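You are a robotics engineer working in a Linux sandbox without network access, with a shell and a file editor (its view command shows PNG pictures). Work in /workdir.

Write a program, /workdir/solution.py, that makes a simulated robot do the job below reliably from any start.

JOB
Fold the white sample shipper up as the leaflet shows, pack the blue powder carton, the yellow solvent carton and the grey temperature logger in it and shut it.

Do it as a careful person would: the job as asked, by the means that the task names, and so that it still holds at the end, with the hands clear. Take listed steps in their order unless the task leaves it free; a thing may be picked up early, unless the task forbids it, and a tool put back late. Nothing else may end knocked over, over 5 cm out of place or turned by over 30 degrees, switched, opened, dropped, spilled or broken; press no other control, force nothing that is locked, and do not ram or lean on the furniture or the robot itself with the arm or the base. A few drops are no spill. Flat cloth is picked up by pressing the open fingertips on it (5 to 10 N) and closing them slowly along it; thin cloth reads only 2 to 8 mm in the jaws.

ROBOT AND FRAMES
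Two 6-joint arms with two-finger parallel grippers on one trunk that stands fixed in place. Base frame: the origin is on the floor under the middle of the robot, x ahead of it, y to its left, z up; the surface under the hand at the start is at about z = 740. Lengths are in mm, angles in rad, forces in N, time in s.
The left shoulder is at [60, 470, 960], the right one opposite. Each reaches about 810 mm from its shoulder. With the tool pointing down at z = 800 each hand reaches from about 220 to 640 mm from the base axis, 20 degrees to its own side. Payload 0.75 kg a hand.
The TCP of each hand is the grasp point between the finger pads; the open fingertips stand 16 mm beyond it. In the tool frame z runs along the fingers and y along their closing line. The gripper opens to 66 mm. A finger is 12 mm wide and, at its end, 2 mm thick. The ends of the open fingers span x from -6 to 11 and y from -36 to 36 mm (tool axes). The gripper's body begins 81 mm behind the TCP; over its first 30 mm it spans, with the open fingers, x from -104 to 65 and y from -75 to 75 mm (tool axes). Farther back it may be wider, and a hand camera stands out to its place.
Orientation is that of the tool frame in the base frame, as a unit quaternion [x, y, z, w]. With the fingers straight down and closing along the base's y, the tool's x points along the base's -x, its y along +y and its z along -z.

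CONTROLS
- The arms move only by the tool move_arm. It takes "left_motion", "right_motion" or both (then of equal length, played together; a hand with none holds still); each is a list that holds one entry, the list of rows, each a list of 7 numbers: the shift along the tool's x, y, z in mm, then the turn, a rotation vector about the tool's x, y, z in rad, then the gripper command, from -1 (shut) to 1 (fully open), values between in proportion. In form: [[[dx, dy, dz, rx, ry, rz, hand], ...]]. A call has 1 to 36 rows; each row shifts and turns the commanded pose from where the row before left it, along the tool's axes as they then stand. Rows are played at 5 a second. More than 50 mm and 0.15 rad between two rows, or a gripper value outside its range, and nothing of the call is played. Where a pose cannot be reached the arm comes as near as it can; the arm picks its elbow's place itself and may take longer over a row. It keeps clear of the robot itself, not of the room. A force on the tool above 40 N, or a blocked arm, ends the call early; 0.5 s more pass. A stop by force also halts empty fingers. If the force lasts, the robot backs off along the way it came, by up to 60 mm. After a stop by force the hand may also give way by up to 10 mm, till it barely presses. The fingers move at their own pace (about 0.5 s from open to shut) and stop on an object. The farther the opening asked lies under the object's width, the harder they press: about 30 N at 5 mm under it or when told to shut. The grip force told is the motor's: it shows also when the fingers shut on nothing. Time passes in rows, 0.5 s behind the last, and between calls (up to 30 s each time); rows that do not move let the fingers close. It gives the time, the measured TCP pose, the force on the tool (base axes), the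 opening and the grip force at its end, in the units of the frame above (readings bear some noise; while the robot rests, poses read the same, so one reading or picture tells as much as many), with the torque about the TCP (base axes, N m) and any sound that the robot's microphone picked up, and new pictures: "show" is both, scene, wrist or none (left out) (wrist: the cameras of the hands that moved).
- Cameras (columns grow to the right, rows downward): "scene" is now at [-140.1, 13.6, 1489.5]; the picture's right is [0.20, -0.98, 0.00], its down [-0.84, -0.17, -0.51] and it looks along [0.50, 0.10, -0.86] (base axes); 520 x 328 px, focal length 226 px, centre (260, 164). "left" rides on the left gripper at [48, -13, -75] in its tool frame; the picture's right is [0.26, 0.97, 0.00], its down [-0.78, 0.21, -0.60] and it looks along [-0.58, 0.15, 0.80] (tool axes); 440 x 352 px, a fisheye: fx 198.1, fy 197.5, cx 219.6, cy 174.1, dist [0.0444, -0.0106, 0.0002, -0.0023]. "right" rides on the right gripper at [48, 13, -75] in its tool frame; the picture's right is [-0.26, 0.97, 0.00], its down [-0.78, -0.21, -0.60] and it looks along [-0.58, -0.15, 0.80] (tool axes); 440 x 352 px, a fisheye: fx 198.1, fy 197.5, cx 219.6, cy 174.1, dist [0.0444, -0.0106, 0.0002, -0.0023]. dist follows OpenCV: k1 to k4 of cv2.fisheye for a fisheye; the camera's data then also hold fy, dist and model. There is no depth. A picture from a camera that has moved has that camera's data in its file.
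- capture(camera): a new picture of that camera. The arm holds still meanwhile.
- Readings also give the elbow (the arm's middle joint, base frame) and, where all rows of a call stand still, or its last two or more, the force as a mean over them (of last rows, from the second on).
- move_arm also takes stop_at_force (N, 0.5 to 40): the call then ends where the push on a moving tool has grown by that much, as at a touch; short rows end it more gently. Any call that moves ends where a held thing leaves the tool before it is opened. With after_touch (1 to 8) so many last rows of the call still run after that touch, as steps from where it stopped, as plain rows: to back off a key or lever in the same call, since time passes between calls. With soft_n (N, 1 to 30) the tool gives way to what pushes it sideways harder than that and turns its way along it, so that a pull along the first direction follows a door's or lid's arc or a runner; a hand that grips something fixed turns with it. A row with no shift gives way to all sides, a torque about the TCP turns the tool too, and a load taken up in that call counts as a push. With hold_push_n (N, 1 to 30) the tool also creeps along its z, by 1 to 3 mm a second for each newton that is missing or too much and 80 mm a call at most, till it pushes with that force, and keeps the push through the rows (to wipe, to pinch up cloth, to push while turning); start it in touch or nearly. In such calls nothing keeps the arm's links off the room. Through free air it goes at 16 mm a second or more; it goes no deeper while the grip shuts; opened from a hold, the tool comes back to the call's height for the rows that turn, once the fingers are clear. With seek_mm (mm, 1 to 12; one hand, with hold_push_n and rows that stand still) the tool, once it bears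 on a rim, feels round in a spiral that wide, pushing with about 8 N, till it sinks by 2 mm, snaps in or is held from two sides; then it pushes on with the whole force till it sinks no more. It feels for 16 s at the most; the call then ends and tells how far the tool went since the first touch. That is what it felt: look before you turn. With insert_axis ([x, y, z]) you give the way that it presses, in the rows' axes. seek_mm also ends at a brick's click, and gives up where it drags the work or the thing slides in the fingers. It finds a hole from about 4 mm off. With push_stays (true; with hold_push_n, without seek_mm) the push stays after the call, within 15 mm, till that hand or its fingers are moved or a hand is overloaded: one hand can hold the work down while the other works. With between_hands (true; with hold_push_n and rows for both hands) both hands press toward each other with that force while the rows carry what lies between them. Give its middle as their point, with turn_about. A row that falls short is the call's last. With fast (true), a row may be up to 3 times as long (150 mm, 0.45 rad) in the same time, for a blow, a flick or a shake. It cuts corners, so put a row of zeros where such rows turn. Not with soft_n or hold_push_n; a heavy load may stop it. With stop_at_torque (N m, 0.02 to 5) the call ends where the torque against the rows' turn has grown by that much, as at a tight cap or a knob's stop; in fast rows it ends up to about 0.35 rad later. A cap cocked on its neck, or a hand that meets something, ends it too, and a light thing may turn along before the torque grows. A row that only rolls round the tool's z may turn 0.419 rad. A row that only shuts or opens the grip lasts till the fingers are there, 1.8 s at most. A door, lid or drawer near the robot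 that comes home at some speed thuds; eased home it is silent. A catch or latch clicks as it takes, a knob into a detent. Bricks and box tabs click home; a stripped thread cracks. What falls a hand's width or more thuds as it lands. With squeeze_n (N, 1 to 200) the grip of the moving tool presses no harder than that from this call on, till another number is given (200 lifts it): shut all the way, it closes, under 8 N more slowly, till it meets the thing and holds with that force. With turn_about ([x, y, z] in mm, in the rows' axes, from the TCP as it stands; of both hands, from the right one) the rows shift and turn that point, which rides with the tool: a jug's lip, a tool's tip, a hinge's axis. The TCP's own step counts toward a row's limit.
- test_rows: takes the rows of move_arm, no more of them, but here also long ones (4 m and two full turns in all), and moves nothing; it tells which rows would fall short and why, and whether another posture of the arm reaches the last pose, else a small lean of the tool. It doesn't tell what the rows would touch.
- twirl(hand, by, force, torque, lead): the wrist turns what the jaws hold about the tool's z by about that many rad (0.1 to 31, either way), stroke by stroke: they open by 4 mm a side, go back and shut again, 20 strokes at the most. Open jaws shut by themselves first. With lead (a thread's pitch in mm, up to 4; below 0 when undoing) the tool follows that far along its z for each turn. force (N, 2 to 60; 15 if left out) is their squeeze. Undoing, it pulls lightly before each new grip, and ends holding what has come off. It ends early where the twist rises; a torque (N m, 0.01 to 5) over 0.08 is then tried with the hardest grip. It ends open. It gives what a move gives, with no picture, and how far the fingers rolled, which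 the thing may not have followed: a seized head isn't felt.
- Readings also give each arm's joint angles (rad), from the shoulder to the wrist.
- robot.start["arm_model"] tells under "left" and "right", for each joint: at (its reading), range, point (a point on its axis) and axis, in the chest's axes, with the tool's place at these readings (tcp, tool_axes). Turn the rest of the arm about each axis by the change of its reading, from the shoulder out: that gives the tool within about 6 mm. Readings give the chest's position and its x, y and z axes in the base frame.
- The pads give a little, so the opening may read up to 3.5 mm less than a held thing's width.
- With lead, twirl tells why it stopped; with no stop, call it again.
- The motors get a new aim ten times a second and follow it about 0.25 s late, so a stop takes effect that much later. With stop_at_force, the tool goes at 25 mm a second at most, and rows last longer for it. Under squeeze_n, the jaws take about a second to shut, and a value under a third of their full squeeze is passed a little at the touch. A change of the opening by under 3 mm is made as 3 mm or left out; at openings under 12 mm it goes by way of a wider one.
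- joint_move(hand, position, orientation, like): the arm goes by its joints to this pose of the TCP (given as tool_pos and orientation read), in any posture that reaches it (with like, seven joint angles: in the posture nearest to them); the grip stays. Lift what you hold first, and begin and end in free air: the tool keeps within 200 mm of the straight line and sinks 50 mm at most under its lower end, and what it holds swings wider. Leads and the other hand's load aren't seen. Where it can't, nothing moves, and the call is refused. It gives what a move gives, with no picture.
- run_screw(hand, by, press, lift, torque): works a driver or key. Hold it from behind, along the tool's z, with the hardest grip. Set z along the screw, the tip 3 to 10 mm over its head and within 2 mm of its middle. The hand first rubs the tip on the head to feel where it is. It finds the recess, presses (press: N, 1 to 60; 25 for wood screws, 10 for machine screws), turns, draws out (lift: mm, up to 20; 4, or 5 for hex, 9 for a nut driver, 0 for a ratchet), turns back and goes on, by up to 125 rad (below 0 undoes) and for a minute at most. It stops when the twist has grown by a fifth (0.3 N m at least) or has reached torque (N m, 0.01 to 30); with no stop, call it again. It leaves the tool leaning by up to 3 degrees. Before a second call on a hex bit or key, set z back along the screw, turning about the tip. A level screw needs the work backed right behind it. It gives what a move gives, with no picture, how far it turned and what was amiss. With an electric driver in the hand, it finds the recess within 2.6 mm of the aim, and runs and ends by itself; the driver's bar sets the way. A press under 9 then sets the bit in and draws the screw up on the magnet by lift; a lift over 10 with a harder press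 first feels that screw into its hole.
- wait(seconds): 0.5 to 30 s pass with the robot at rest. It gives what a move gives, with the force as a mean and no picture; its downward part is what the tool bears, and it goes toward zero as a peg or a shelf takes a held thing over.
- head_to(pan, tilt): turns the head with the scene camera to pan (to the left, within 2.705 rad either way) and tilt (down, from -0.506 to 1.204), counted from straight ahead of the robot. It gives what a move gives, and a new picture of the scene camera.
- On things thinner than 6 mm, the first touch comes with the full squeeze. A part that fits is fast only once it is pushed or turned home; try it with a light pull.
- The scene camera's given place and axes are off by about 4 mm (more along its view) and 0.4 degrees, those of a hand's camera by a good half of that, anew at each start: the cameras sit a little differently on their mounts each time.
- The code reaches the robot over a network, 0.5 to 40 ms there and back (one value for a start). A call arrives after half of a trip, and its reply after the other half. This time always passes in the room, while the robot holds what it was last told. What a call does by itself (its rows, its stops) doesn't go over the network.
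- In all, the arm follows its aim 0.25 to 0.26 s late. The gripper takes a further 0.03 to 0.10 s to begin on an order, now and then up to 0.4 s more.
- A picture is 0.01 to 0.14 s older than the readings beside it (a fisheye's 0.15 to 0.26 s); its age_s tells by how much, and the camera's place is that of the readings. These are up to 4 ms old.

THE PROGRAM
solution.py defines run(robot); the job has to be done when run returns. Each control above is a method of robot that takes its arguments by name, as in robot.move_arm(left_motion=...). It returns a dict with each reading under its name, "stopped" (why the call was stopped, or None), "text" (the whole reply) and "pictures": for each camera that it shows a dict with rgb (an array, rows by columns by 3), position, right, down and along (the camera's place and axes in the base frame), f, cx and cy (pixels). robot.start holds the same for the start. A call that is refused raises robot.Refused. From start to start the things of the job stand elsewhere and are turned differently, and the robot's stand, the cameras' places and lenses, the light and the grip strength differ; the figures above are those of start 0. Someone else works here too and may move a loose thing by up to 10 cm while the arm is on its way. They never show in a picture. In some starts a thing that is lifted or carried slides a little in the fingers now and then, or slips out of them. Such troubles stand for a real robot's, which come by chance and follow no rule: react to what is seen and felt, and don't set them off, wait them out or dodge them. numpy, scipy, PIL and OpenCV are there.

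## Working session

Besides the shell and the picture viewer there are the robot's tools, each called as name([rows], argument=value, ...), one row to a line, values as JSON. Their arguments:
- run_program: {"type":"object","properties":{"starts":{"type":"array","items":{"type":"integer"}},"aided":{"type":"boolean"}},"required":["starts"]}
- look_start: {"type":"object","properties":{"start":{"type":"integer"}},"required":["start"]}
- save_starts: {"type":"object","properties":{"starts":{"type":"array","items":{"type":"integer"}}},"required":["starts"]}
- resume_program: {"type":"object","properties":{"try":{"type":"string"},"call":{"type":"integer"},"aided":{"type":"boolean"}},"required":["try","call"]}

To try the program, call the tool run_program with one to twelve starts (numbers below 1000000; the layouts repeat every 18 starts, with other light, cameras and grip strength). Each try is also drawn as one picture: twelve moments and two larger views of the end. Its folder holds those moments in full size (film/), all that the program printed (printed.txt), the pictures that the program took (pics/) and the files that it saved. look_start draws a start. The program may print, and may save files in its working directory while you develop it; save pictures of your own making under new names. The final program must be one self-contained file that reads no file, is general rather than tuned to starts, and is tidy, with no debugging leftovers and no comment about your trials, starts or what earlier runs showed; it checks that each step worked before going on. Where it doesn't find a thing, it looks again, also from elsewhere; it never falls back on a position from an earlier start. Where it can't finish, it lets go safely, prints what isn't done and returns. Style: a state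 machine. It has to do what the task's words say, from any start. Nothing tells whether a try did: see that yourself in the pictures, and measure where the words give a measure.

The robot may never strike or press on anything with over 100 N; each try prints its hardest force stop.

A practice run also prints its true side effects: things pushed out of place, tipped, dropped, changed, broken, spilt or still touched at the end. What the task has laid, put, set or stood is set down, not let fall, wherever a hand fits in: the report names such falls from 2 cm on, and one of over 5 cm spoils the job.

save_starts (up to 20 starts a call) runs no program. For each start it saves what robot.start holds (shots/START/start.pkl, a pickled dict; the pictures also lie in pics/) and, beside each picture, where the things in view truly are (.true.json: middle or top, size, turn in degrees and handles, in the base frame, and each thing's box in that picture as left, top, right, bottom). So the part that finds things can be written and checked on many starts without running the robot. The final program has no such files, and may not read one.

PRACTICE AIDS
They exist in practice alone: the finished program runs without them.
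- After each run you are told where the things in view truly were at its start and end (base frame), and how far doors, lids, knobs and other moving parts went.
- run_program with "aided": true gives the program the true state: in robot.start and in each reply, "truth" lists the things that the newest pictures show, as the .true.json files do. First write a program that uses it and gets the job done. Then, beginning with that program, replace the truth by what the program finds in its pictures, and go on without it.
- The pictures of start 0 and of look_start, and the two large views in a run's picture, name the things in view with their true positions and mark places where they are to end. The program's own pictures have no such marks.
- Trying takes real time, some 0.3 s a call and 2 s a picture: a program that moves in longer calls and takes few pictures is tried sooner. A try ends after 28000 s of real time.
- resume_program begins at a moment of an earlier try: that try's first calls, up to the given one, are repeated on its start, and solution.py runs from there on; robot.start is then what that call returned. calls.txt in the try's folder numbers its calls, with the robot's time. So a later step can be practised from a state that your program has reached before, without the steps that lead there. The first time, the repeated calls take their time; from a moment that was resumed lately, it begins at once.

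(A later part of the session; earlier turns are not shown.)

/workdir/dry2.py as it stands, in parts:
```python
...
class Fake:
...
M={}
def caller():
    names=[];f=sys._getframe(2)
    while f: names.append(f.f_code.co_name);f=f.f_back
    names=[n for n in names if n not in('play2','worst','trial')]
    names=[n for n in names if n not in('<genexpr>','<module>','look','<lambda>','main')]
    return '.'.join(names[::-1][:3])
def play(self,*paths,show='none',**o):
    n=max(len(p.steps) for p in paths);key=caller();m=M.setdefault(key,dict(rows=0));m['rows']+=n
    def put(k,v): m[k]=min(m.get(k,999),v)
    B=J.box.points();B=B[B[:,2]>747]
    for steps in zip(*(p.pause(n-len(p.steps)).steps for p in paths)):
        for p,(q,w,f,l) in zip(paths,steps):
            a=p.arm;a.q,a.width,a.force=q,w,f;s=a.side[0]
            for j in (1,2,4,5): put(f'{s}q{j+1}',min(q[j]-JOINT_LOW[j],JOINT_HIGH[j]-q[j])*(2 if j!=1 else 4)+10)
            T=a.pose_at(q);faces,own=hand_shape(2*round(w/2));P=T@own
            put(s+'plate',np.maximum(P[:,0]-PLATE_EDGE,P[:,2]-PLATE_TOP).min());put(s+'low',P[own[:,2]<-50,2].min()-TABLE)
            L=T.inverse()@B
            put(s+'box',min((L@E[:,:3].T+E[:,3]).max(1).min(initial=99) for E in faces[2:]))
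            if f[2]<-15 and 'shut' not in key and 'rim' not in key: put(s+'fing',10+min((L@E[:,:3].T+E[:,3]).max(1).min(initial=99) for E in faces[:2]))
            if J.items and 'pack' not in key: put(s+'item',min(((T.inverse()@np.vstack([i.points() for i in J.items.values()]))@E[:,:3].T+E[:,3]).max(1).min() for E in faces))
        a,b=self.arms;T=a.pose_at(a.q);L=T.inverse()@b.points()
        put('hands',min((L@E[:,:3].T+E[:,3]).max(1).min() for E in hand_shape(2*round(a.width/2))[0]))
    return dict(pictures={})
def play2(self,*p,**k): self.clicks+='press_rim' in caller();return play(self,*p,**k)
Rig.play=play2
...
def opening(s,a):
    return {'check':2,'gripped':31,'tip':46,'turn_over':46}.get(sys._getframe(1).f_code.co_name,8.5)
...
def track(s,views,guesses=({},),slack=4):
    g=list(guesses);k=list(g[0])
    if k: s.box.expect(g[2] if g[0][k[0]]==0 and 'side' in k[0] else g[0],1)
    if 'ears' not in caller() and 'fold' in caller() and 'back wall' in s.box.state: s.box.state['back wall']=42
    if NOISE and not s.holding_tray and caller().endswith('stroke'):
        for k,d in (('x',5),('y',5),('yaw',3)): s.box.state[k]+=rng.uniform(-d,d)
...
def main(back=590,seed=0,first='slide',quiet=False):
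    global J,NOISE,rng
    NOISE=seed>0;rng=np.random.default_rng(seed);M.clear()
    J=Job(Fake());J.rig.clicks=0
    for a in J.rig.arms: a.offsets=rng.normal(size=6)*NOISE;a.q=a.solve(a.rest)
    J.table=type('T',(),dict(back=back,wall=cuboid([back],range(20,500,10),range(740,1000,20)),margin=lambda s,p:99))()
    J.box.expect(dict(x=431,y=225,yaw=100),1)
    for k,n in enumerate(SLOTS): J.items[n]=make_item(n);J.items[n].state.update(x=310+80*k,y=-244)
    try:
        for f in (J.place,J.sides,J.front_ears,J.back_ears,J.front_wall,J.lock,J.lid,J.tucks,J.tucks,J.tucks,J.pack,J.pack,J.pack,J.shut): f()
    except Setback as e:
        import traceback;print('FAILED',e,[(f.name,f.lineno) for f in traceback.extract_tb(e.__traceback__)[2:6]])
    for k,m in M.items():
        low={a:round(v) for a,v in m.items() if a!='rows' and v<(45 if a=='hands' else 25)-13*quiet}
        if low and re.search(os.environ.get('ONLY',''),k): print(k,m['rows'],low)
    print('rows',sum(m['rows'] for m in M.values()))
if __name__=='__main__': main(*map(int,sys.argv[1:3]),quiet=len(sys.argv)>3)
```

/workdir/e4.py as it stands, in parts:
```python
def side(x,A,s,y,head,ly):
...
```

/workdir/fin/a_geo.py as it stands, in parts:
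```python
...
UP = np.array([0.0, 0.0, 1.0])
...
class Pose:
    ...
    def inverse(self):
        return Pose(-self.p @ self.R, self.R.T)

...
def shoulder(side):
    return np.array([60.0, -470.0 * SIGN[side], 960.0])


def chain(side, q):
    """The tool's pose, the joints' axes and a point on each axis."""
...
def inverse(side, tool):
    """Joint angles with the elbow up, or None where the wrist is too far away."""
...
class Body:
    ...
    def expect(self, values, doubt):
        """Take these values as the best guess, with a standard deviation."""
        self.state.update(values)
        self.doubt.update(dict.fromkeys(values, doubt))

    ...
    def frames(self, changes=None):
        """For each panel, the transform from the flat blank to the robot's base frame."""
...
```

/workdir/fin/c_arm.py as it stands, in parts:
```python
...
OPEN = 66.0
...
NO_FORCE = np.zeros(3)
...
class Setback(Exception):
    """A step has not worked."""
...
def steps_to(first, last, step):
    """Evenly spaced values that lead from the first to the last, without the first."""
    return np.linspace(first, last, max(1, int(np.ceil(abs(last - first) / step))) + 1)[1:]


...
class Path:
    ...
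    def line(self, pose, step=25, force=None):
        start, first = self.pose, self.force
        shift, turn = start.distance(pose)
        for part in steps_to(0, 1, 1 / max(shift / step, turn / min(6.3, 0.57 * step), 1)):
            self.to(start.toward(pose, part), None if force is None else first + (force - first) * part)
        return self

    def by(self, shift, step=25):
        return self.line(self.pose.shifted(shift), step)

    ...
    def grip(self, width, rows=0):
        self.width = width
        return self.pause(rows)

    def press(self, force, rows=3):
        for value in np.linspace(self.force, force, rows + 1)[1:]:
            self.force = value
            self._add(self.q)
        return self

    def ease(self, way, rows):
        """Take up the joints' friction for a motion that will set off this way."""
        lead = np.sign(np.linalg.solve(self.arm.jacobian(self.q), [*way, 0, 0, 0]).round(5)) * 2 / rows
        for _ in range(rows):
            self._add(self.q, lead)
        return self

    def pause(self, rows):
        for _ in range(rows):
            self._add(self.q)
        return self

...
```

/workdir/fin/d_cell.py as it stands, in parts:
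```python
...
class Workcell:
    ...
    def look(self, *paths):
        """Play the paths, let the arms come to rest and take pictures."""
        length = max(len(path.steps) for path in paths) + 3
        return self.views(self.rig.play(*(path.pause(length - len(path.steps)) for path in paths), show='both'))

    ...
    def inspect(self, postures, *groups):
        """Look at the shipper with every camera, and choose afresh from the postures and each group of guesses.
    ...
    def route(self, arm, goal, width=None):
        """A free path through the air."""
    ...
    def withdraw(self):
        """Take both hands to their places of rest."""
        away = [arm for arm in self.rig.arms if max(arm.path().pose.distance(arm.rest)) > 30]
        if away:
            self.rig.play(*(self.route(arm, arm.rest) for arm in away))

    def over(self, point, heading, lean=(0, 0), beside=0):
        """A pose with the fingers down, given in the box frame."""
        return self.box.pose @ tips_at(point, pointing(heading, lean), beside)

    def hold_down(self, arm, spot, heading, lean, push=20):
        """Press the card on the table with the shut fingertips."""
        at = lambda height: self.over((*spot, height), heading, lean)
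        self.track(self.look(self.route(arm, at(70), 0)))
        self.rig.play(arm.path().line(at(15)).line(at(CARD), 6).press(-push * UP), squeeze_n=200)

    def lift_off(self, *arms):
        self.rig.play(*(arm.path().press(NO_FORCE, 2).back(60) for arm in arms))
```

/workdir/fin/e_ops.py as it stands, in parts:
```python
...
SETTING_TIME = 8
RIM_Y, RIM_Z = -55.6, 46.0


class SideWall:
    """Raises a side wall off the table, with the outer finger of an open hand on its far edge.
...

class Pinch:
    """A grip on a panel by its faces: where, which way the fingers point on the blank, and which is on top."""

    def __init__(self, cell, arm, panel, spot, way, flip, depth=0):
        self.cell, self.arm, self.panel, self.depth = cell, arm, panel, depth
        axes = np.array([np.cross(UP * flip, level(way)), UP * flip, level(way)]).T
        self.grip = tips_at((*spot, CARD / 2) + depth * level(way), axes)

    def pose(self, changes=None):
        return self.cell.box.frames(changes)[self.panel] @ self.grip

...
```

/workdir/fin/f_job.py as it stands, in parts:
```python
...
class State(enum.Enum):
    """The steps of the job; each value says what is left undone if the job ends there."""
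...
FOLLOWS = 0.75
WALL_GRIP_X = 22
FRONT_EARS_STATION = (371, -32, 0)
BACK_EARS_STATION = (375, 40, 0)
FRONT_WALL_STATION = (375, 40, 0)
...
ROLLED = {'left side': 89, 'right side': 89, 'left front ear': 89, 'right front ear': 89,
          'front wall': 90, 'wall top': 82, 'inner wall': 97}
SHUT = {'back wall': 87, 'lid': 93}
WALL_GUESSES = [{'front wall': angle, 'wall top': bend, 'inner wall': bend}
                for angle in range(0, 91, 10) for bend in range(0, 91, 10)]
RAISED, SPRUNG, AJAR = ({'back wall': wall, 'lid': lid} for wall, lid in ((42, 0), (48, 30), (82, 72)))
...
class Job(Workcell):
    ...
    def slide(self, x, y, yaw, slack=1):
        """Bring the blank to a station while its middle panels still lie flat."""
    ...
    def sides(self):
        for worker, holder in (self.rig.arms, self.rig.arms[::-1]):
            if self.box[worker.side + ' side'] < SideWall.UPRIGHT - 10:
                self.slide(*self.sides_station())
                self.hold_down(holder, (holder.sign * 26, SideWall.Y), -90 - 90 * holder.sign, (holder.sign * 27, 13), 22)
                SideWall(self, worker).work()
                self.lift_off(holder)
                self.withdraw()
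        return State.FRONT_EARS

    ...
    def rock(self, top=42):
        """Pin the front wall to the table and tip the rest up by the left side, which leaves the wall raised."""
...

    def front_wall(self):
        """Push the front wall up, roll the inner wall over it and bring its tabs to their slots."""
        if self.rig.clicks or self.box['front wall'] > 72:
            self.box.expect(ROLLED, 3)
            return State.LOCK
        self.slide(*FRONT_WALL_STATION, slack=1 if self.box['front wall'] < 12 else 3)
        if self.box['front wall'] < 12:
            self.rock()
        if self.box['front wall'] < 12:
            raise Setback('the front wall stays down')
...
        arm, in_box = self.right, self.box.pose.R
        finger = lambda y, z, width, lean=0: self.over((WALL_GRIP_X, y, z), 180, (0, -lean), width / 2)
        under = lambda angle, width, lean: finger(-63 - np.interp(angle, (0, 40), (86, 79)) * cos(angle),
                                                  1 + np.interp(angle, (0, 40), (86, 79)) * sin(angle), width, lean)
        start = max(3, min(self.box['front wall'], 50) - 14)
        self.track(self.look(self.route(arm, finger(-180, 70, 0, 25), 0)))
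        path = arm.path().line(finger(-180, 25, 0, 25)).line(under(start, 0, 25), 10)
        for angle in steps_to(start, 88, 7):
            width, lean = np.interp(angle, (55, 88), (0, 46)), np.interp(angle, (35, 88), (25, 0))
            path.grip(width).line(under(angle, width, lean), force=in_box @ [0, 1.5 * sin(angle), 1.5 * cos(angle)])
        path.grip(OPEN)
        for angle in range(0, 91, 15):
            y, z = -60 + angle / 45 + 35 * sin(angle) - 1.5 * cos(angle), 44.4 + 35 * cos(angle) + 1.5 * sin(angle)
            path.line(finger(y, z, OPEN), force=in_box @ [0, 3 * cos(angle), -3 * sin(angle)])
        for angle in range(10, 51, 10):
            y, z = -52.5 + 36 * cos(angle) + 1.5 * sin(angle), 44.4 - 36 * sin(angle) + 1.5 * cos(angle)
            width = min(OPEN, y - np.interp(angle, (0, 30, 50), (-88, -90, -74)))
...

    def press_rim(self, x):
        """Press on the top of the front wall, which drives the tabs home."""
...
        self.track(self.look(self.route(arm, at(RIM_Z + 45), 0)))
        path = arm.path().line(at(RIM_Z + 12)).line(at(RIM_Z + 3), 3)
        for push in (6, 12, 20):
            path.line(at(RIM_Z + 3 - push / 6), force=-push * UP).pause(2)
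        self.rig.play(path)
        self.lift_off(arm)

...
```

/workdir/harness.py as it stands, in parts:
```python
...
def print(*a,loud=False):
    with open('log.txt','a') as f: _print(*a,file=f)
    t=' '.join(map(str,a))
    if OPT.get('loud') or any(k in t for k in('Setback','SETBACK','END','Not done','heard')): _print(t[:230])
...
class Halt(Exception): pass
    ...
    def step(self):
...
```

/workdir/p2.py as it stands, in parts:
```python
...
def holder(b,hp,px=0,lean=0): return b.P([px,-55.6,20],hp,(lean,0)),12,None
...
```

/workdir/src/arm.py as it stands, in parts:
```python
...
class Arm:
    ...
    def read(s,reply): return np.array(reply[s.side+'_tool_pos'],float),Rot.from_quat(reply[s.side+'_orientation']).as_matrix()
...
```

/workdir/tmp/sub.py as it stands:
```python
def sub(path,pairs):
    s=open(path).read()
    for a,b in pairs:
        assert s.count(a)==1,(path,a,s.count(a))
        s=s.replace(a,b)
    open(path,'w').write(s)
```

```bash
cd /workdir && python3 - <<'EOF'
exec(open('tmp/sub.py').read())
s=open('fin/f_job.py').read()
a=s.index("    def front_wall(self):");b=s.index("    def press_rim(self")
s=s[:a]+'''    def front_wall(self):
        if self.rig.clicks or self.box['front wall'] > 72:
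            self.box.expect(ROLLED, 3)
            return State.LOCK
        down = lambda: sum(self.box[hinge] for hinge in FRONT_CHAIN) < 12
        self.slide(*FRONT_WALL_STATION, slack=1 if down() else 3)
        if down():
            self.rock()
        if down():
            raise Setback('the front wall stays down')
        self.hold_down(self.left, (-10, 47), 180, (-22, 37))
        InnerWall(self, self.right).work()
        self.lift_off(self.right, self.left)
        self.box.expect(ROLLED, 3)
        self.withdraw()
        if not self.rig.clicks:
            self.inspect([{}], WALL_GUESSES)
        return State.FRONT_WALL

'''+s[b:]
open('fin/f_job.py','w').write(s)
sub('fin/f_job.py',[("WALL_GRIP_X = 22\n",""),
("""WALL_GUESSES = [{'front wall': angle, 'wall top': bend, 'inner wall': bend}
                for angle in range(0, 91, 10) for bend in range(0, 91, 10)]""",
"""WALL_GUESSES = [dict(zip(FRONT_CHAIN, (angle, 0.8 * bend, 1.2 * bend)))
                for angle in range(0, 91, 10) for bend in range(0, 91, 10)]"""),
("(holder.sign * 26, SideWall.Y), -90 - 90 * holder.sign, (holder.sign * 27, 13), 22)","(holder.sign * 26, SideWall.Y), -90 - 90 * holder.sign, (holder.sign * 27, 0), 22)"),
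])
sub('fin/e_ops.py',[("RIM_Y, RIM_Z = -55.6, 46.0\n","RIM_Y, RIM_Z, WALL_GRIP_X = -55.6, 46.0, 22\nFRONT_CHAIN = ('front wall', 'wall top', 'inner wall')\n"),
("class Pinch:",'''class InnerWall:
    """Pushes the front wall up, rolls the inner wall over it and brings its tabs to their slots.

    One finger does the pushing, at one spot of the inner wall; the other comes down outside the front wall.
    """

    def __init__(self, cell, arm):
        self.cell, self.rig, self.arm = cell, cell.rig, arm

    def finger(self, y, z, width, lean=0):
        return self.cell.over((WALL_GRIP_X, y, z), 180, (0, -lean), width / 2)

    def push(self, path, angles, force, gap=0, step=25):
        """Go on to where the three hinges have these angles."""
        box, slope = self.cell.box, sum(angles)
        frame = box.frames(dict(zip(FRONT_CHAIN, angles)))['inner wall']
        _, y, z = box.pose.inverse() @ (frame @ [0, -108.8 - np.interp(slope, (0, 40, 90, 180), (39, 33, 28, 30)), -gap])
        width = min(np.interp(slope, (55, 88, 100), (0, 46, OPEN)), y + np.interp(slope, (210, 230, 250), (90, 74, 66)) + 200 * (slope < 180))
        path.grip(width).line(self.finger(y, max(z, 4), width, np.interp(slope, (35, 88), (25, 0))), step, force * frame.R[:, 2])

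    def roll(self):
        cell, arm = self.cell, self.arm
        steep = sum(cell.box[hinge] for hinge in FRONT_CHAIN) > 80
        hover = self.finger(-100, 100, OPEN) if steep else self.finger(-180, 70, 0, 25)
        cell.track(cell.look(cell.route(arm, hover, OPEN * steep)))
        wall, top, inner = (cell.box[hinge] for hinge in FRONT_CHAIN)
        path = arm.path()
        if steep:
            self.push(path, (wall, top, inner), 0, 18)
            self.push(path, (wall, top, inner + 6), 3, step=5)
        else:
            wall = max(3, wall - 14)
            self.push(path.line(self.finger(-180, 25, 0, 25)), (wall, top, inner), 0, step=10)
        for angle in steps_to(wall, 86, 7):
            self.push(path, (angle, top, inner + 6 * steep), 3 if steep else 1.5)
        for bend in steps_to(top + inner, 160, 12):
            self.push(path, (90, min(bend, 90), max(bend - 90, 0)), np.interp(bend, (80, 100), (3, 5)))
        self.rig.play(path.pause(2))
        self.rig.play(arm.path().grip(0).line(self.finger(-50.7, 17, 9.7), 2, NO_FORCE).pause(4))
        if not 6 < self.rig.opening(arm) < 13:
            raise Setback('the inner wall is not folded against the front wall')

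    def seat(self):
        """Slide the lightly shut fingers down the wall, which draws the tabs into the slots."""
        path = self.arm.path().ease(-UP, 2).pause(2)
        for push in (8, 15, 21):
            path.line(self.finger(-50.7, 17 - 0.55 * push, 9.7), 1.3, -push * UP).pause(3)
        self.rig.play(path, squeeze_n=8)
        self.rig.play(self.arm.path().press(NO_FORCE, 4))

    def work(self):
        self.roll()
        self.seat()
        self.rig.play(self.arm.path().grip(16, 2).by(8 * UP, 4).grip(OPEN, 3), squeeze_n=200)


class Pinch:'''),])
s=open('dry2.py').read()
s=s.replace("            a=p.arm;a.q,a.width,a.force=q,w,f;s=a.side[0]","            a=p.arm;a.q,a.width,a.force=q,w,f;s=a.side[0];put(s+'reach',10+606-np.linalg.norm(chain(a.side,q)[2][3]-shoulder(a.side)))")
s=s.replace("for j in (1,2,4,5)","for j in (1,4,5)")
s=s.replace("J.front_wall,J.lock","J.front_wall,J.front_wall,J.lock").replace("self.clicks+='press_rim' in caller()","self.clicks+='press_rim' in caller() or 'seat' in caller()")
s=s.replace("print('FAILED',e,","FAILS.append(1);print('FAILED',back,seed,e,").replace("M={}","M={};FAILS=[]")
s=s.replace("    print('rows'","    if not quiet: print('rows'")
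open('dry2.py','w').write(s)
open('mc.py','w').write('''"""Monte Carlo of dry runs: worst margins per step.  mc.py [runs]"""
import os,sys
os.environ['ONLY']='NOTHING'
exec(open('dry2.py').read().replace("if __name__=='__main__'","if 0"))
W={}
for seed in range(1,1+int(sys.argv[1]) if len(sys.argv)>1 else 13):
    main((590,700,640)[seed%3],seed,quiet=True)
    for k,m in M.items():
        for a,v in m.items():
            if a!='rows': W.setdefault(k,{})[a]=min(W.get(k,{}).get(a,999),v)
for k,m in W.items():
    low={a:round(v) for a,v in m.items() if v<{'hands':28}.get(a,17 if 'reach' in a else 10)}
    if low: print(k,low)
print('failures',len(FAILS))
''')
EOF
python3 mc.py
```

```text
FAILED 700 1 the left arm does not reach [392.  40. 822.] [('hold_down', 217), ('route', 188), ('solve', 78)]
FAILED 640 2 the left arm does not reach [379.  40. 822.] [('hold_down', 217), ('route', 188), ('solve', 78)]
FAILED 700 4 the left arm does not reach [387.  41. 822.] [('hold_down', 217), ('route', 188), ('solve', 78)]
FAILED 640 5 the left arm does not reach [376.  37. 822.] [('hold_down', 217), ('route', 188), ('solve', 78)]
FAILED 590 6 the left arm does not reach [327.  45. 822.] [('hold_down', 217), ('route', 188), ('solve', 78)]
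FAILED 700 7 the left arm does not reach [393.  35. 822.] [('hold_down', 217), ('route', 188), ('solve', 78)]
FAILED 590 9 the left arm does not reach [330.  37. 822.] [('hold_down', 217), ('route', 188), ('solve', 78)]
FAILED 700 10 the left arm does not reach [393.  36. 822.] [('hold_down', 217), ('route', 188), ('solve', 78)]
FAILED 640 11 the left arm does not reach [374.  33. 822.] [('hold_down', 217), ('route', 188), ('solve', 78)]
front_wall.hold_down {'lfing': 10}
front_wall.work.seat {'rfing': 7}
lid.fold {'lbox': 9}
shut.tuck_in {'lbox': -11}
shut.lift_off {'lbox': -10}
failures 9
```

```bash
cd /workdir && ls && wc -l fin/*.py && cat b.sh && cat fin/f_job.py
```

```text
b.sh
calfit.py
clear.py
dry.py
dry2.py
e1.py
e10.py
e11.py
e12.py
e13.py
e14.py
e15.py
e1b.py
e2.py
e3.py
e4.py
e5.py
e6.py
e7.py
e8.py
e9.py
fast.py
fin
flatfit.py
fric.py
fric2.py
fric3.py
harness.py
lay.py
lg.sh
m.sh
mc.py
mk.sh
mo.py
mont.py
p1.py
p2.py
pics
plan.py
refine.py
runs
shots
solution.py
src
start0
t1.py
t2.py
t3.py
t4.py
t5.py
t6.py
t7.py
tmp
tune.py
tv.py
vis.py
  286 fin/a_geo.py
  432 fin/b_vis.py
  268 fin/c_arm.py
  221 fin/d_cell.py
  272 fin/e_ops.py
  479 fin/f_job.py
 1958 total
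#!/bin/bash
# ./b.sh            -> final program ; ./b.sh "OPTS" -> practice build with harness
cd /workdir; : > solution.py
for f in fin/[a-f]_*.py; do [ -s solution.py ] && printf '\n\n' >> solution.py; cat $f >> solution.py; done
if [ -n "$1" ]; then printf '\n\nOPT = dict(%s)\n' "$1" >> solution.py; cat harness.py >> solution.py; fi
python3 -c "import ast;ast.parse(open('solution.py').read())" && wc -l solution.py
# ---------------------------------------------------------------------------- the job

class State(enum.Enum):
    """The steps of the job; each value says what is left undone if the job ends there."""

    SURVEY = 'finding the blank'
    CALIBRATE = 'calibrating the arms'
    CLEAR = 'moving the items out of the way'
    PLACE = 'bringing the blank between the hands'
    SIDES = 'raising the sides'
    FRONT_EARS = 'folding the front ears in'
    BACK_EARS = 'folding the back ears in'
    FRONT_WALL = 'raising the front wall'
    LOCK = 'locking the inner wall'
    LID = 'raising the lid'
    TUCKS = 'folding the wings and the flap'
    PACK = 'packing the items'
    SHUT = 'shutting the lid'
    CHECK = 'checking the shipper'
    DONE = 'nothing'


PARKING_Y = -205
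FOLLOWS = 0.75
FRONT_EARS_STATION = (371, -32, 0)
BACK_EARS_STATION = (375, 40, 0)
FRONT_WALL_STATION = (375, 40, 0)
PACKING_STATION = (385, -30, 0)
SLOTS = {'blue carton': -50, 'yellow carton': -4, 'logger': 46}
ROLLED = {'left side': 89, 'right side': 89, 'left front ear': 89, 'right front ear': 89,
          'front wall': 90, 'wall top': 82, 'inner wall': 97}
SHUT = {'back wall': 87, 'lid': 93}
WALL_GUESSES = [dict(zip(FRONT_CHAIN, (angle, 0.8 * bend, 1.2 * bend)))
                for angle in range(0, 91, 10) for bend in range(0, 91, 10)]
RAISED, SPRUNG, AJAR = ({'back wall': wall, 'lid': lid} for wall, lid in ((42, 0), (48, 30), (82, 72)))

# guesses at the hinges that a step may have left at any angle when it went wrong
AT_STAKE = {
    State.SIDES: [sweep('left side'), sweep('right side')],
    State.FRONT_EARS: [sweep('left side', 'left front ear'), sweep('right side', 'right front ear')],
    State.BACK_EARS: [sweep('left side', 'left back ear'), sweep('right side', 'right back ear')],
    State.FRONT_WALL: [WALL_GUESSES, sweep('left side')],
    State.LOCK: [WALL_GUESSES],
    State.LID: [sweep('right wing')],
    State.TUCKS: [sweep('right wing'), sweep('left wing'), sweep('flap')],
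}
POSTURES = {
    State.LID: [RAISED, {'back wall': 22}, {'back wall': 0}],
    State.TUCKS: [RAISED],
    State.SHUT: [SPRUNG, RAISED, AJAR, SHUT],
}


class Job(Workcell):
    """One method for each state; it does its step, checks it and gives the next state."""

    def __init__(self, robot):
        super().__init__(robot)
        self.state, self.packed, self.holding_tray = State.SURVEY, {}, False

    # ------------------------------------------------------------------------ getting ready

    def survey(self):
        for arm in self.rig.arms:
            self.rig.settle(arm, arm.rest)
        for pan in HEAD_PANS:
            view = self.overview(pan)
            self.box.expect({'x': 420, 'y': 200, 'yaw': 0}, 200)
            try:
                self.find_box({'scene': view}, 260, 180)
            except Setback:
                continue
            self.table = Table(view, self.box)
            self.eyes.brink = self.table.front
            return State.CALIBRATE
        raise Setback('the blank is not to be seen')

    def calibrate_arms(self):
        self.calibrate(3)
        return State.CLEAR

    def room(self, point, item):
        """How far the other items are from a point."""
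        return min(np.linalg.norm(other.pose.p - point) for other in self.items.values() if other is not item)

    def parked(self, item):
        return item.points()[:, 1].max() < PARKING_Y and item['x'] > 280 and self.room(item.pose.p, item) > 62

    def free_places(self, item, xs, ys):
        spots = [(x, y) for y in ys for x in xs
                 if self.table.margin((x, y)) > 29 and self.room((x, y, TABLE), item) > 78]
        return [on_table(x, y, yaw) for x, y in spots[:8] for yaw in (0, 180, 30, 210, -30, 150)]

    def clear(self):
        self.find_items(SLOTS)
        in_the_way = [item for item in self.items.values() if not self.parked(item)]
        if not in_the_way:
            return State.PLACE
        item = min(in_the_way, key=lambda item: item['y'])
        try:
            carry = Carry(self, self.right, item, self.free_places(item, range(310, 600, 15), (-244, -234, -330)), 42)
        except Unreachable:
            carry = Carry(self, self.left, item, self.free_places(item, range(300, 460, 30), (-30, 20)), 42)
        carry.run()
        self.withdraw()
        return State.CLEAR

    def drag(self, goal):
        """Draw the blank's middle to a goal with one fingertip."""
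        to_box = self.box.pose.R.T
        spot = BLANK_MIDDLE + to_box @ [np.clip(340 - (self.box.pose @ BLANK_MIDDLE)[0], -50, 50), 0, 0]
        self.hold_down(self.left, spot[:2], 180 - self.box['yaw'], (to_box @ [0, 15, 0])[:2], 10)
        self.feel(self.left, CARD)
        shift = goal - self.box.pose @ BLANK_MIDDLE
        self.rig.play(self.left.path().by(shift, 18).pause(2))
        self.box.expect({'x': self.box['x'] + shift[0], 'y': self.box['y'] + shift[1]}, 20)
        self.lift_off(self.left)
        self.find_box({'scene': self.overview()}, 60, 30)

    def stroke(self, goal, turn):
        """Turn the blank with a fingertip of each hand while its middle goes to a goal."""
        def tips(arm, part, height):
            middle = self.box.pose @ BLANK_MIDDLE * (1 - part) + goal * part
            spot = middle - arm.sign * 75 * level(90 + turn * (part - 0.5)) + UP * height
            return tips_at(spot, pointing(180, (np.interp(spot[0], (370, 500), (0, -25)), -20 * arm.sign)))

        arms = self.rig.arms
        self.track(self.look(*(self.route(arm, tips(arm, 0, 70), 0) for arm in arms)))
        self.rig.play(*(arm.path().line(tips(arm, 0, 15)).line(tips(arm, 0, CARD), 6) for arm in arms))
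        self.rig.play(*(arm.path().press(-10 * UP) for arm in arms), squeeze_n=200)
        for arm in arms:
            self.feel(arm, CARD)
        travel = np.linalg.norm(goal - self.box.pose @ BLANK_MIDDLE) + abs(turn) * 75 * RAD
        paths = [arm.path() for arm in arms]
        for part, path in itertools.product(steps_to(0, travel, 9) / travel, paths):
            drag = unit(tips(path.arm, part, 0).p - tips(path.arm, part - 0.01, 0).p)
            path.to(tips(path.arm, part, CARD), 3 * drag - 10 * UP)
        self.rig.play(*(path.pause(2) for path in paths))
        yaw = self.box['yaw'] + turn * FOLLOWS
        self.box.expect(dict(zip(POSE_KEYS, (*(goal - rz(yaw) @ BLANK_MIDDLE)[:2], yaw))), 8)
        views = self.look(*(arm.path().press(NO_FORCE, 2).back(70) for arm in arms))
        self.find_box({'scene': views['scene']}, 30, 25)
        self.track(views)

    def slide(self, x, y, yaw, slack=1):
        """Bring the blank to a station while its middle panels still lie flat."""
        goal = on_table(x, y, yaw) @ BLANK_MIDDLE
        turning_place = np.array([np.clip(self.table.back - 245, 310, 430), 45, TABLE])
        for _ in range(12):
            middle, turn = self.box.pose @ BLANK_MIDDLE, wrap(yaw - self.box['yaw'])
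            target = turning_place if abs(turn) > 62 else goal
            if abs(turn) < 4 * slack and np.linalg.norm(goal - middle) < 9 * slack:
                return self.withdraw()
            if np.linalg.norm(target - middle) > 110 or np.linalg.norm(middle - shoulder('right')) > 760:
                self.withdraw()
                self.drag(turning_place)
            else:
                self.stroke(target, np.clip(turn / FOLLOWS, -62, 62))
        raise Setback('the blank does not follow the fingertips')

    def sides_station(self):
        return np.clip(self.table.back - 255, 335, 400), 0, -55

    def place(self):
        self.slide(*self.sides_station())
        self.calibrate(5)
        return State.SIDES

    # ------------------------------------------------------------------------ the tray

    def sides(self):
        for worker, holder in (self.rig.arms, self.rig.arms[::-1]):
            if self.box[worker.side + ' side'] < SideWall.UPRIGHT - 10:
                self.slide(*self.sides_station())
                self.hold_down(holder, (holder.sign * 26, SideWall.Y), -90 - 90 * holder.sign, (holder.sign * 27, 0), 22)
                SideWall(self, worker).work()
                self.lift_off(holder)
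                self.withdraw()
        return State.FRONT_EARS

    def ears(self, worker, end, y):
        for side, sign in SIGN.items():
            ear = f'{side} {end} ear'
            if self.box[ear] < 72:
                pinch = Pinch(self, worker, ear, (sign * 111.5, y), 90 + 90 * sign, worker.sign)
                pinch.take(30, {side + ' side': 86, ear: max(0, self.box[ear])})
                pinch.fold(150, {side + ' side': 86})
                if self.box[ear] < 72:
                    raise Setback(f'the {ear} has sprung back')

    def front_ears(self):
        self.slide(*FRONT_EARS_STATION)
        self.hold_down(self.left, (0, 175), 130, (0, 25))
        self.ears(self.right, 'front', -89)
        self.lift_off(self.left)
        self.withdraw()
        return State.BACK_EARS

    def back_ears(self):
        self.slide(*BACK_EARS_STATION)
        self.hold_down(self.right, (0, -122), 180, (0, -34))
        self.ears(self.left, 'back', 86)
        self.lift_off(self.right)
        self.withdraw()
        return State.FRONT_WALL

    def rock(self, top=42):
        """Pin the front wall to the table and tip the rest up by the left side, which leaves the wall raised."""
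        self.hold_down(self.right, (15, -90), 180, (15, -30))
        pinch = Pinch(self, self.left, 'left side', (-113, 15), -25, 1)
        pinch.take(30, {'left side': 88})
        hinge = self.box.pose @ np.array([0, -59, 0])
        tipped = lambda angle: about(hinge, rot(level(self.box['yaw']) * angle)) @ pinch.pose()
        for first, last, rows in ((0, top, 25), (top, 22, 0)):
            path = self.left.path()
            for angle in steps_to(first, last, 4):
                path.line(tipped(angle))
            self.rig.play(path.pause(rows))
        self.rig.play(self.right.path().press(NO_FORCE, 2).by(self.box.pose.R @ [0, -45, 60]))
        path = self.left.path()
        for angle in steps_to(22, 0, 4):
            path.line(tipped(angle))
        self.rig.play(path)
        self.box.loosen(['left side'], 6)
        self.track(pinch.release(), [{'front wall': angle} for angle in (22, 10, 0)])

    def front_wall(self):
        if self.rig.clicks or self.box['front wall'] > 72:
            self.box.expect(ROLLED, 3)
            return State.LOCK
        down = lambda: sum(self.box[hinge] for hinge in FRONT_CHAIN) < 12
        self.slide(*FRONT_WALL_STATION, slack=1 if down() else 3)
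        if down():
            self.rock()
        if down():
            raise Setback('the front wall stays down')
        self.hold_down(self.left, (-10, 47), 180, (-22, 37))
        InnerWall(self, self.right).work()
        self.lift_off(self.right, self.left)
        self.box.expect(ROLLED, 3)
        self.withdraw()
        if not self.rig.clicks:
            self.inspect([{}], WALL_GUESSES)
        return State.FRONT_WALL

    def press_rim(self, x):
        """Press on the top of the front wall, which drives the tabs home."""
        arm, at = self.right, lambda z: self.over((x, RIM_Y + 1, z), 90)
        self.track(self.look(self.route(arm, at(RIM_Z + 45), 0)))
        path = arm.path().line(at(RIM_Z + 12)).line(at(RIM_Z + 3), 3)
        for push in (6, 12, 20):
            path.line(at(RIM_Z + 3 - push / 6), force=-push * UP).pause(2)
        self.rig.play(path)
        self.lift_off(arm)

    def lock(self):
        """Press the tabs into their slots until they have clicked."""
        if self.box['front wall'] < 72:
            return State.FRONT_WALL
        for x in (0, -45, 45):
            if self.rig.clicks < 2:
                self.press_rim(x)
        if not self.rig.clicks:
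            raise Setback('the tabs have not clicked home')
        self.box.expect(ROLLED, 3)
        self.withdraw()
        return State.LID

    # ------------------------------------------------------------------------ the lid

    def on_wall(self, z=20):
        return self.over((WALL_GRIP_X, RIM_Y, z), 180)

    def move_tray(self, x, y, yaw):
        """Pinch the front wall with the right hand, and slide the tray to a station."""
        arm = self.right
        if not self.holding_tray:
            self.track(self.look(self.route(arm, self.on_wall(85), 36)))
            self.rig.play(arm.path().line(self.on_wall(), 12).grip(0, 4), squeeze_n=200)
            if not 6 < self.rig.opening(arm) < 13:
                raise Setback('the front wall is not between the fingers')
            self.holding_tray = True
        self.box.expect({'x': x, 'y': y, 'yaw': self.box['yaw'] + wrap(yaw - self.box['yaw'])}, 2)
        self.track(self.look(arm.path().press(-4 * UP, 1).line(self.on_wall(), 10)))

    def let_tray_go(self):
        self.rig.play(self.right.path().grip(30, 3).press(NO_FORCE, 1).back(65))
        self.holding_tray = False

    def wing(self, sign):
        side = 'left' if sign < 0 else 'right'
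        return Pinch(self, self.left, side + ' wing', (sign * 109, 181), -90 - 28 * sign, -1)

    def lid(self):
        """Tip the tray to get the lid off the table, take it by a wing, raise it and fold that wing."""
        if self.box['back wall'] > 30:
            return State.TUCKS
        self.move_tray(385, 10, 32)
        edge = self.box.pose @ np.array([0, -60.5, 0])
        tipped = lambda angle: about(edge, rot(level(self.box['yaw']) * angle))
        path, pinch, start = self.right.path().press(NO_FORCE, 1), self.wing(1), self.box['back wall']
        for angle in steps_to(0, 22, 3):
            path.line(tipped(angle) @ self.on_wall())
        self.rig.play(path)
        pinch.take(56, carried=tipped(22))
        left, right = self.left.path(), self.right.path()
        for part in steps_to(0, 1, 0.06):
            tilt = tipped(22 * max(0, 1 - 2 * part))
            left.to(tilt @ pinch.pose({'back wall': start + (90 - start) * part}))
            right.to(tilt @ self.on_wall(), -4 * part * UP)
        self.rig.play(left, right)
        self.rig.wait(6)
        path = self.left.path()
        for angle in steps_to(90, 52, 5):
            path.line(pinch.pose({'back wall': angle}))
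        self.rig.play(path)
        self.box.expect({'back wall': 44}, 5)
        pinch.fold(153, {'back wall': 52})
        return State.TUCKS

    def tucks(self):
        flap = Pinch(self, self.left, 'flap', (-52, 232), -55, -1)
        for pinch, top, wall, station in ((self.wing(1), 153, 52, (385, 10, 32)), (self.wing(-1), 153, 52, (385, 18, -40)),
                                          (flap, 103, 46, (385, 18, -40))):
            if self.box[pinch.panel] < SPRING_BACK * top - 16:
                if abs(wrap(station[2] - self.box['yaw'])) > 10 or not self.holding_tray:
                    self.rig.play(self.route(self.left, self.left.rest))
                    self.move_tray(*station)
                pinch.take(50)
                pinch.fold(top, {'back wall': wall})
                return State.TUCKS
        self.rig.play(self.route(self.left, self.left.rest))
        self.move_tray(*PACKING_STATION)
        self.let_tray_go()
        self.press_rim(0)
        self.withdraw()
        return State.PACK

    def peer_in(self, item):
        """Look for an item in the tray; tell whether it is there."""
        view = self.look(self.route(self.right, self.over((0, -15, 110), 90), OPEN))['right']
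        self.withdraw()
        item.state.update(x=self.box['x'], y=self.box['y'])
        return match_item(view, item, 72, self.box.pose) > 0.3

    def pack(self):
        waiting = [name for name in SLOTS if name not in self.packed]
        if not waiting:
            return State.SHUT
        for name, place in self.packed.items():
            self.items[name].put(self.box.pose @ place)
        name = waiting[0]
        try:
            self.find_items(waiting)
        except Setback:
            if not self.peer_in(self.items[name]):
                raise
        item = self.items[name]
        goals = [self.box.pose @ Pose((SLOTS[name], y, CARD), rz(yaw)) for y in (2, 18, -12) for yaw in (90, -90)]
        views = Carry(self, self.right, item, goals, 56).run()
        if match_item(views['right'], item, 9, self.box.pose) < 0:
            raise Setback(f'the {name} is not in the tray')
        self.packed[name] = self.box.pose.inverse() @ item.pose
        self.track(views)
        self.withdraw()
        return State.PACK

    def tuck_in(self):
        """Bring the lid down with the left hand and tuck the flap in with the right."""
        left, right, rig, in_box = self.left, self.right, self.rig, lambda vector: self.box.pose.R @ vector

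        def outside(panel, y, changes, gap=0):
            return self.box.pose.inverse() @ (self.box.frames(changes)[panel] @ np.array([0, y, -gap]))

        def on_lid(wall, lid, lean=40, width=55, gap=0):
            return self.over(outside('lid', 150, {'back wall': wall, 'lid': lid}, gap), 180, (0, lean), -width / 2 - 2)

        def on_flap(lid, flap, gap=0):
            return self.over(outside('flap', 231, {'back wall': 90, 'lid': lid, 'flap': flap}, gap), 180, (0, -42), 2)

        across_rim = lambda reach, z: self.over((0, RIM_Y + reach, z), 180, (0, -57), -2)
        behind = self.over((0, 230, 85), 180, (0, 69))
        self.track(self.look(self.route(right, across_rim(-10, 90), 0), self.route(left, behind, 0)))
        wall, lid = self.box['back wall'] - 3, min(self.box['lid'], 35)
        rig.play(right.path().line(across_rim(12, 56)).line(across_rim(12, RIM_Z - 2), 4).press(-14 * UP), squeeze_n=200)
        path = left.path().line(on_lid(wall, lid, 69, 0, 2), 12)
        for part in steps_to(0, 1, 0.125):
            path.line(on_lid(wall + (90 - wall) * part, lid + 10 * part, 69 - 24 * part, 0))
        for angle in steps_to(lid + 10, 58, 5.5):
            width, lean = np.interp(angle - lid, (10, 40 - lid / 2), (0, 55)), np.interp(angle, (10, 40), (45, 40))
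            path.grip(width).line(on_lid(90, angle, lean, width), force=in_box([0, -3 * cos(angle), -3 * sin(angle)]))
        rig.play(path)
        rig.play(right.path().press(NO_FORCE, 2).line(across_rim(10, 55), 4).line(across_rim(-40, 58)))
        rig.play(left.path().line(on_lid(90, 65), 2, -3 * UP).pause(2))
        path = right.path().line(on_flap(65, 50, 14)).line(on_flap(65, 58), 5)
        for angle in steps_to(58, 112, 7):
            path.line(on_flap(65, angle), force=in_box([0, 5, 0]))
        rig.play(path)
        lowering, tucking = left.path(), right.path()
        for angle in steps_to(65, 76, 2.2):
            lowering.to(on_lid(90, angle))
            tucking.to(on_flap(angle, 112 - 0.6 * (angle - 65)))
        rig.play(lowering, tucking)
        rig.play(right.path().press(NO_FORCE, 2).by(in_box([0, -20, 12]), 7).line(self.on_top(-50, 100)))

    def on_top(self, y, z):
        return self.over((0, y, z), 180, (0, -20))

    def shut(self):
        shift, turn = self.box.pose.distance(on_table(*PACKING_STATION))
        if self.box['lid'] > 55:
            self.rig.play(self.route(self.right, self.on_top(-50, 110), 0))
        elif shift > 20 or turn > 8:
            self.move_tray(*PACKING_STATION)
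            self.let_tray_go()
            return State.SHUT
        else:
            self.tuck_in()
        self.rig.play(self.right.path().line(self.on_top(-35, 75)).line(self.on_top(-38, 49), 5, -6 * UP).pause(4))
        self.lift_off(self.left)
        self.lift_off(self.right)
        return State.CHECK

    def check(self):
        """See that the lid stays down by itself, with nothing of the contents in sight."""
        self.box.expect(SPRUNG, 6)
        self.withdraw()
        self.rig.wait(5)
        views = self.inspect(POSTURES[State.SHUT])
        inside = self.box.pose @ np.insert(grid(1, 0.1) * [75, 48], 2, 34, axis=1)
        if any(sample(view.yellow, view.project(inside)).mean() > 0.01 for view in views.values()):
            self.find_box(views, 30, 10, [SPRUNG, RAISED])
        return State.DONE if all(abs(self.box[hinge] - angle) < 9 for hinge, angle in SHUT.items()) else State.SHUT

    # ------------------------------------------------------------------------ the state machine

    def let_go(self):
        """Open whatever pinches, and draw both hands back."""
        self.holding_tray = False
        for arm in self.rig.arms:
            opening = self.rig.opening(arm)
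            astride = arm is self.right and self.state is State.FRONT_WALL
            self.rig.regain(arm, OPEN if astride else min(OPEN, opening + 16) if opening > 0.8 else 0)

    def recover(self):
        self.let_go()
        if self.table is not None:
            self.withdraw()
            postures = POSTURES.get(self.state, [{}])
            self.find_box({'scene': self.overview()}, 110, 40, postures)
            if self.state in AT_STAKE or self.state in POSTURES:
                self.inspect(postures, *AT_STAKE.get(self.state, ()))

    def run(self):
        steps = {State.SURVEY: self.survey, State.CALIBRATE: self.calibrate_arms, State.CLEAR: self.clear,
                 State.PLACE: self.place, State.SIDES: self.sides, State.FRONT_EARS: self.front_ears,
                 State.BACK_EARS: self.back_ears, State.FRONT_WALL: self.front_wall, State.LOCK: self.lock,
                 State.LID: self.lid, State.TUCKS: self.tucks, State.PACK: self.pack, State.SHUT: self.shut,
                 State.CHECK: self.check}
        visits, upset = collections.Counter(), False
        while self.state is not State.DONE and visits[self.state] < 12:
            visits[self.state] += 1
            try:
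                if upset:
                    self.recover()
                self.state, upset = steps[self.state](), False
            except Setback as setback:
                print(f'Setback while {self.state.value}: {setback}.')
                upset = True
        if self.state is State.DONE:
            print('The shipper is folded, packed and shut.')
        else:
            with contextlib.suppress(Setback):
                self.let_go()
            print(f'Not done: {self.state.value} and all that follows.')


def run(robot):
    Job(robot).run()
```

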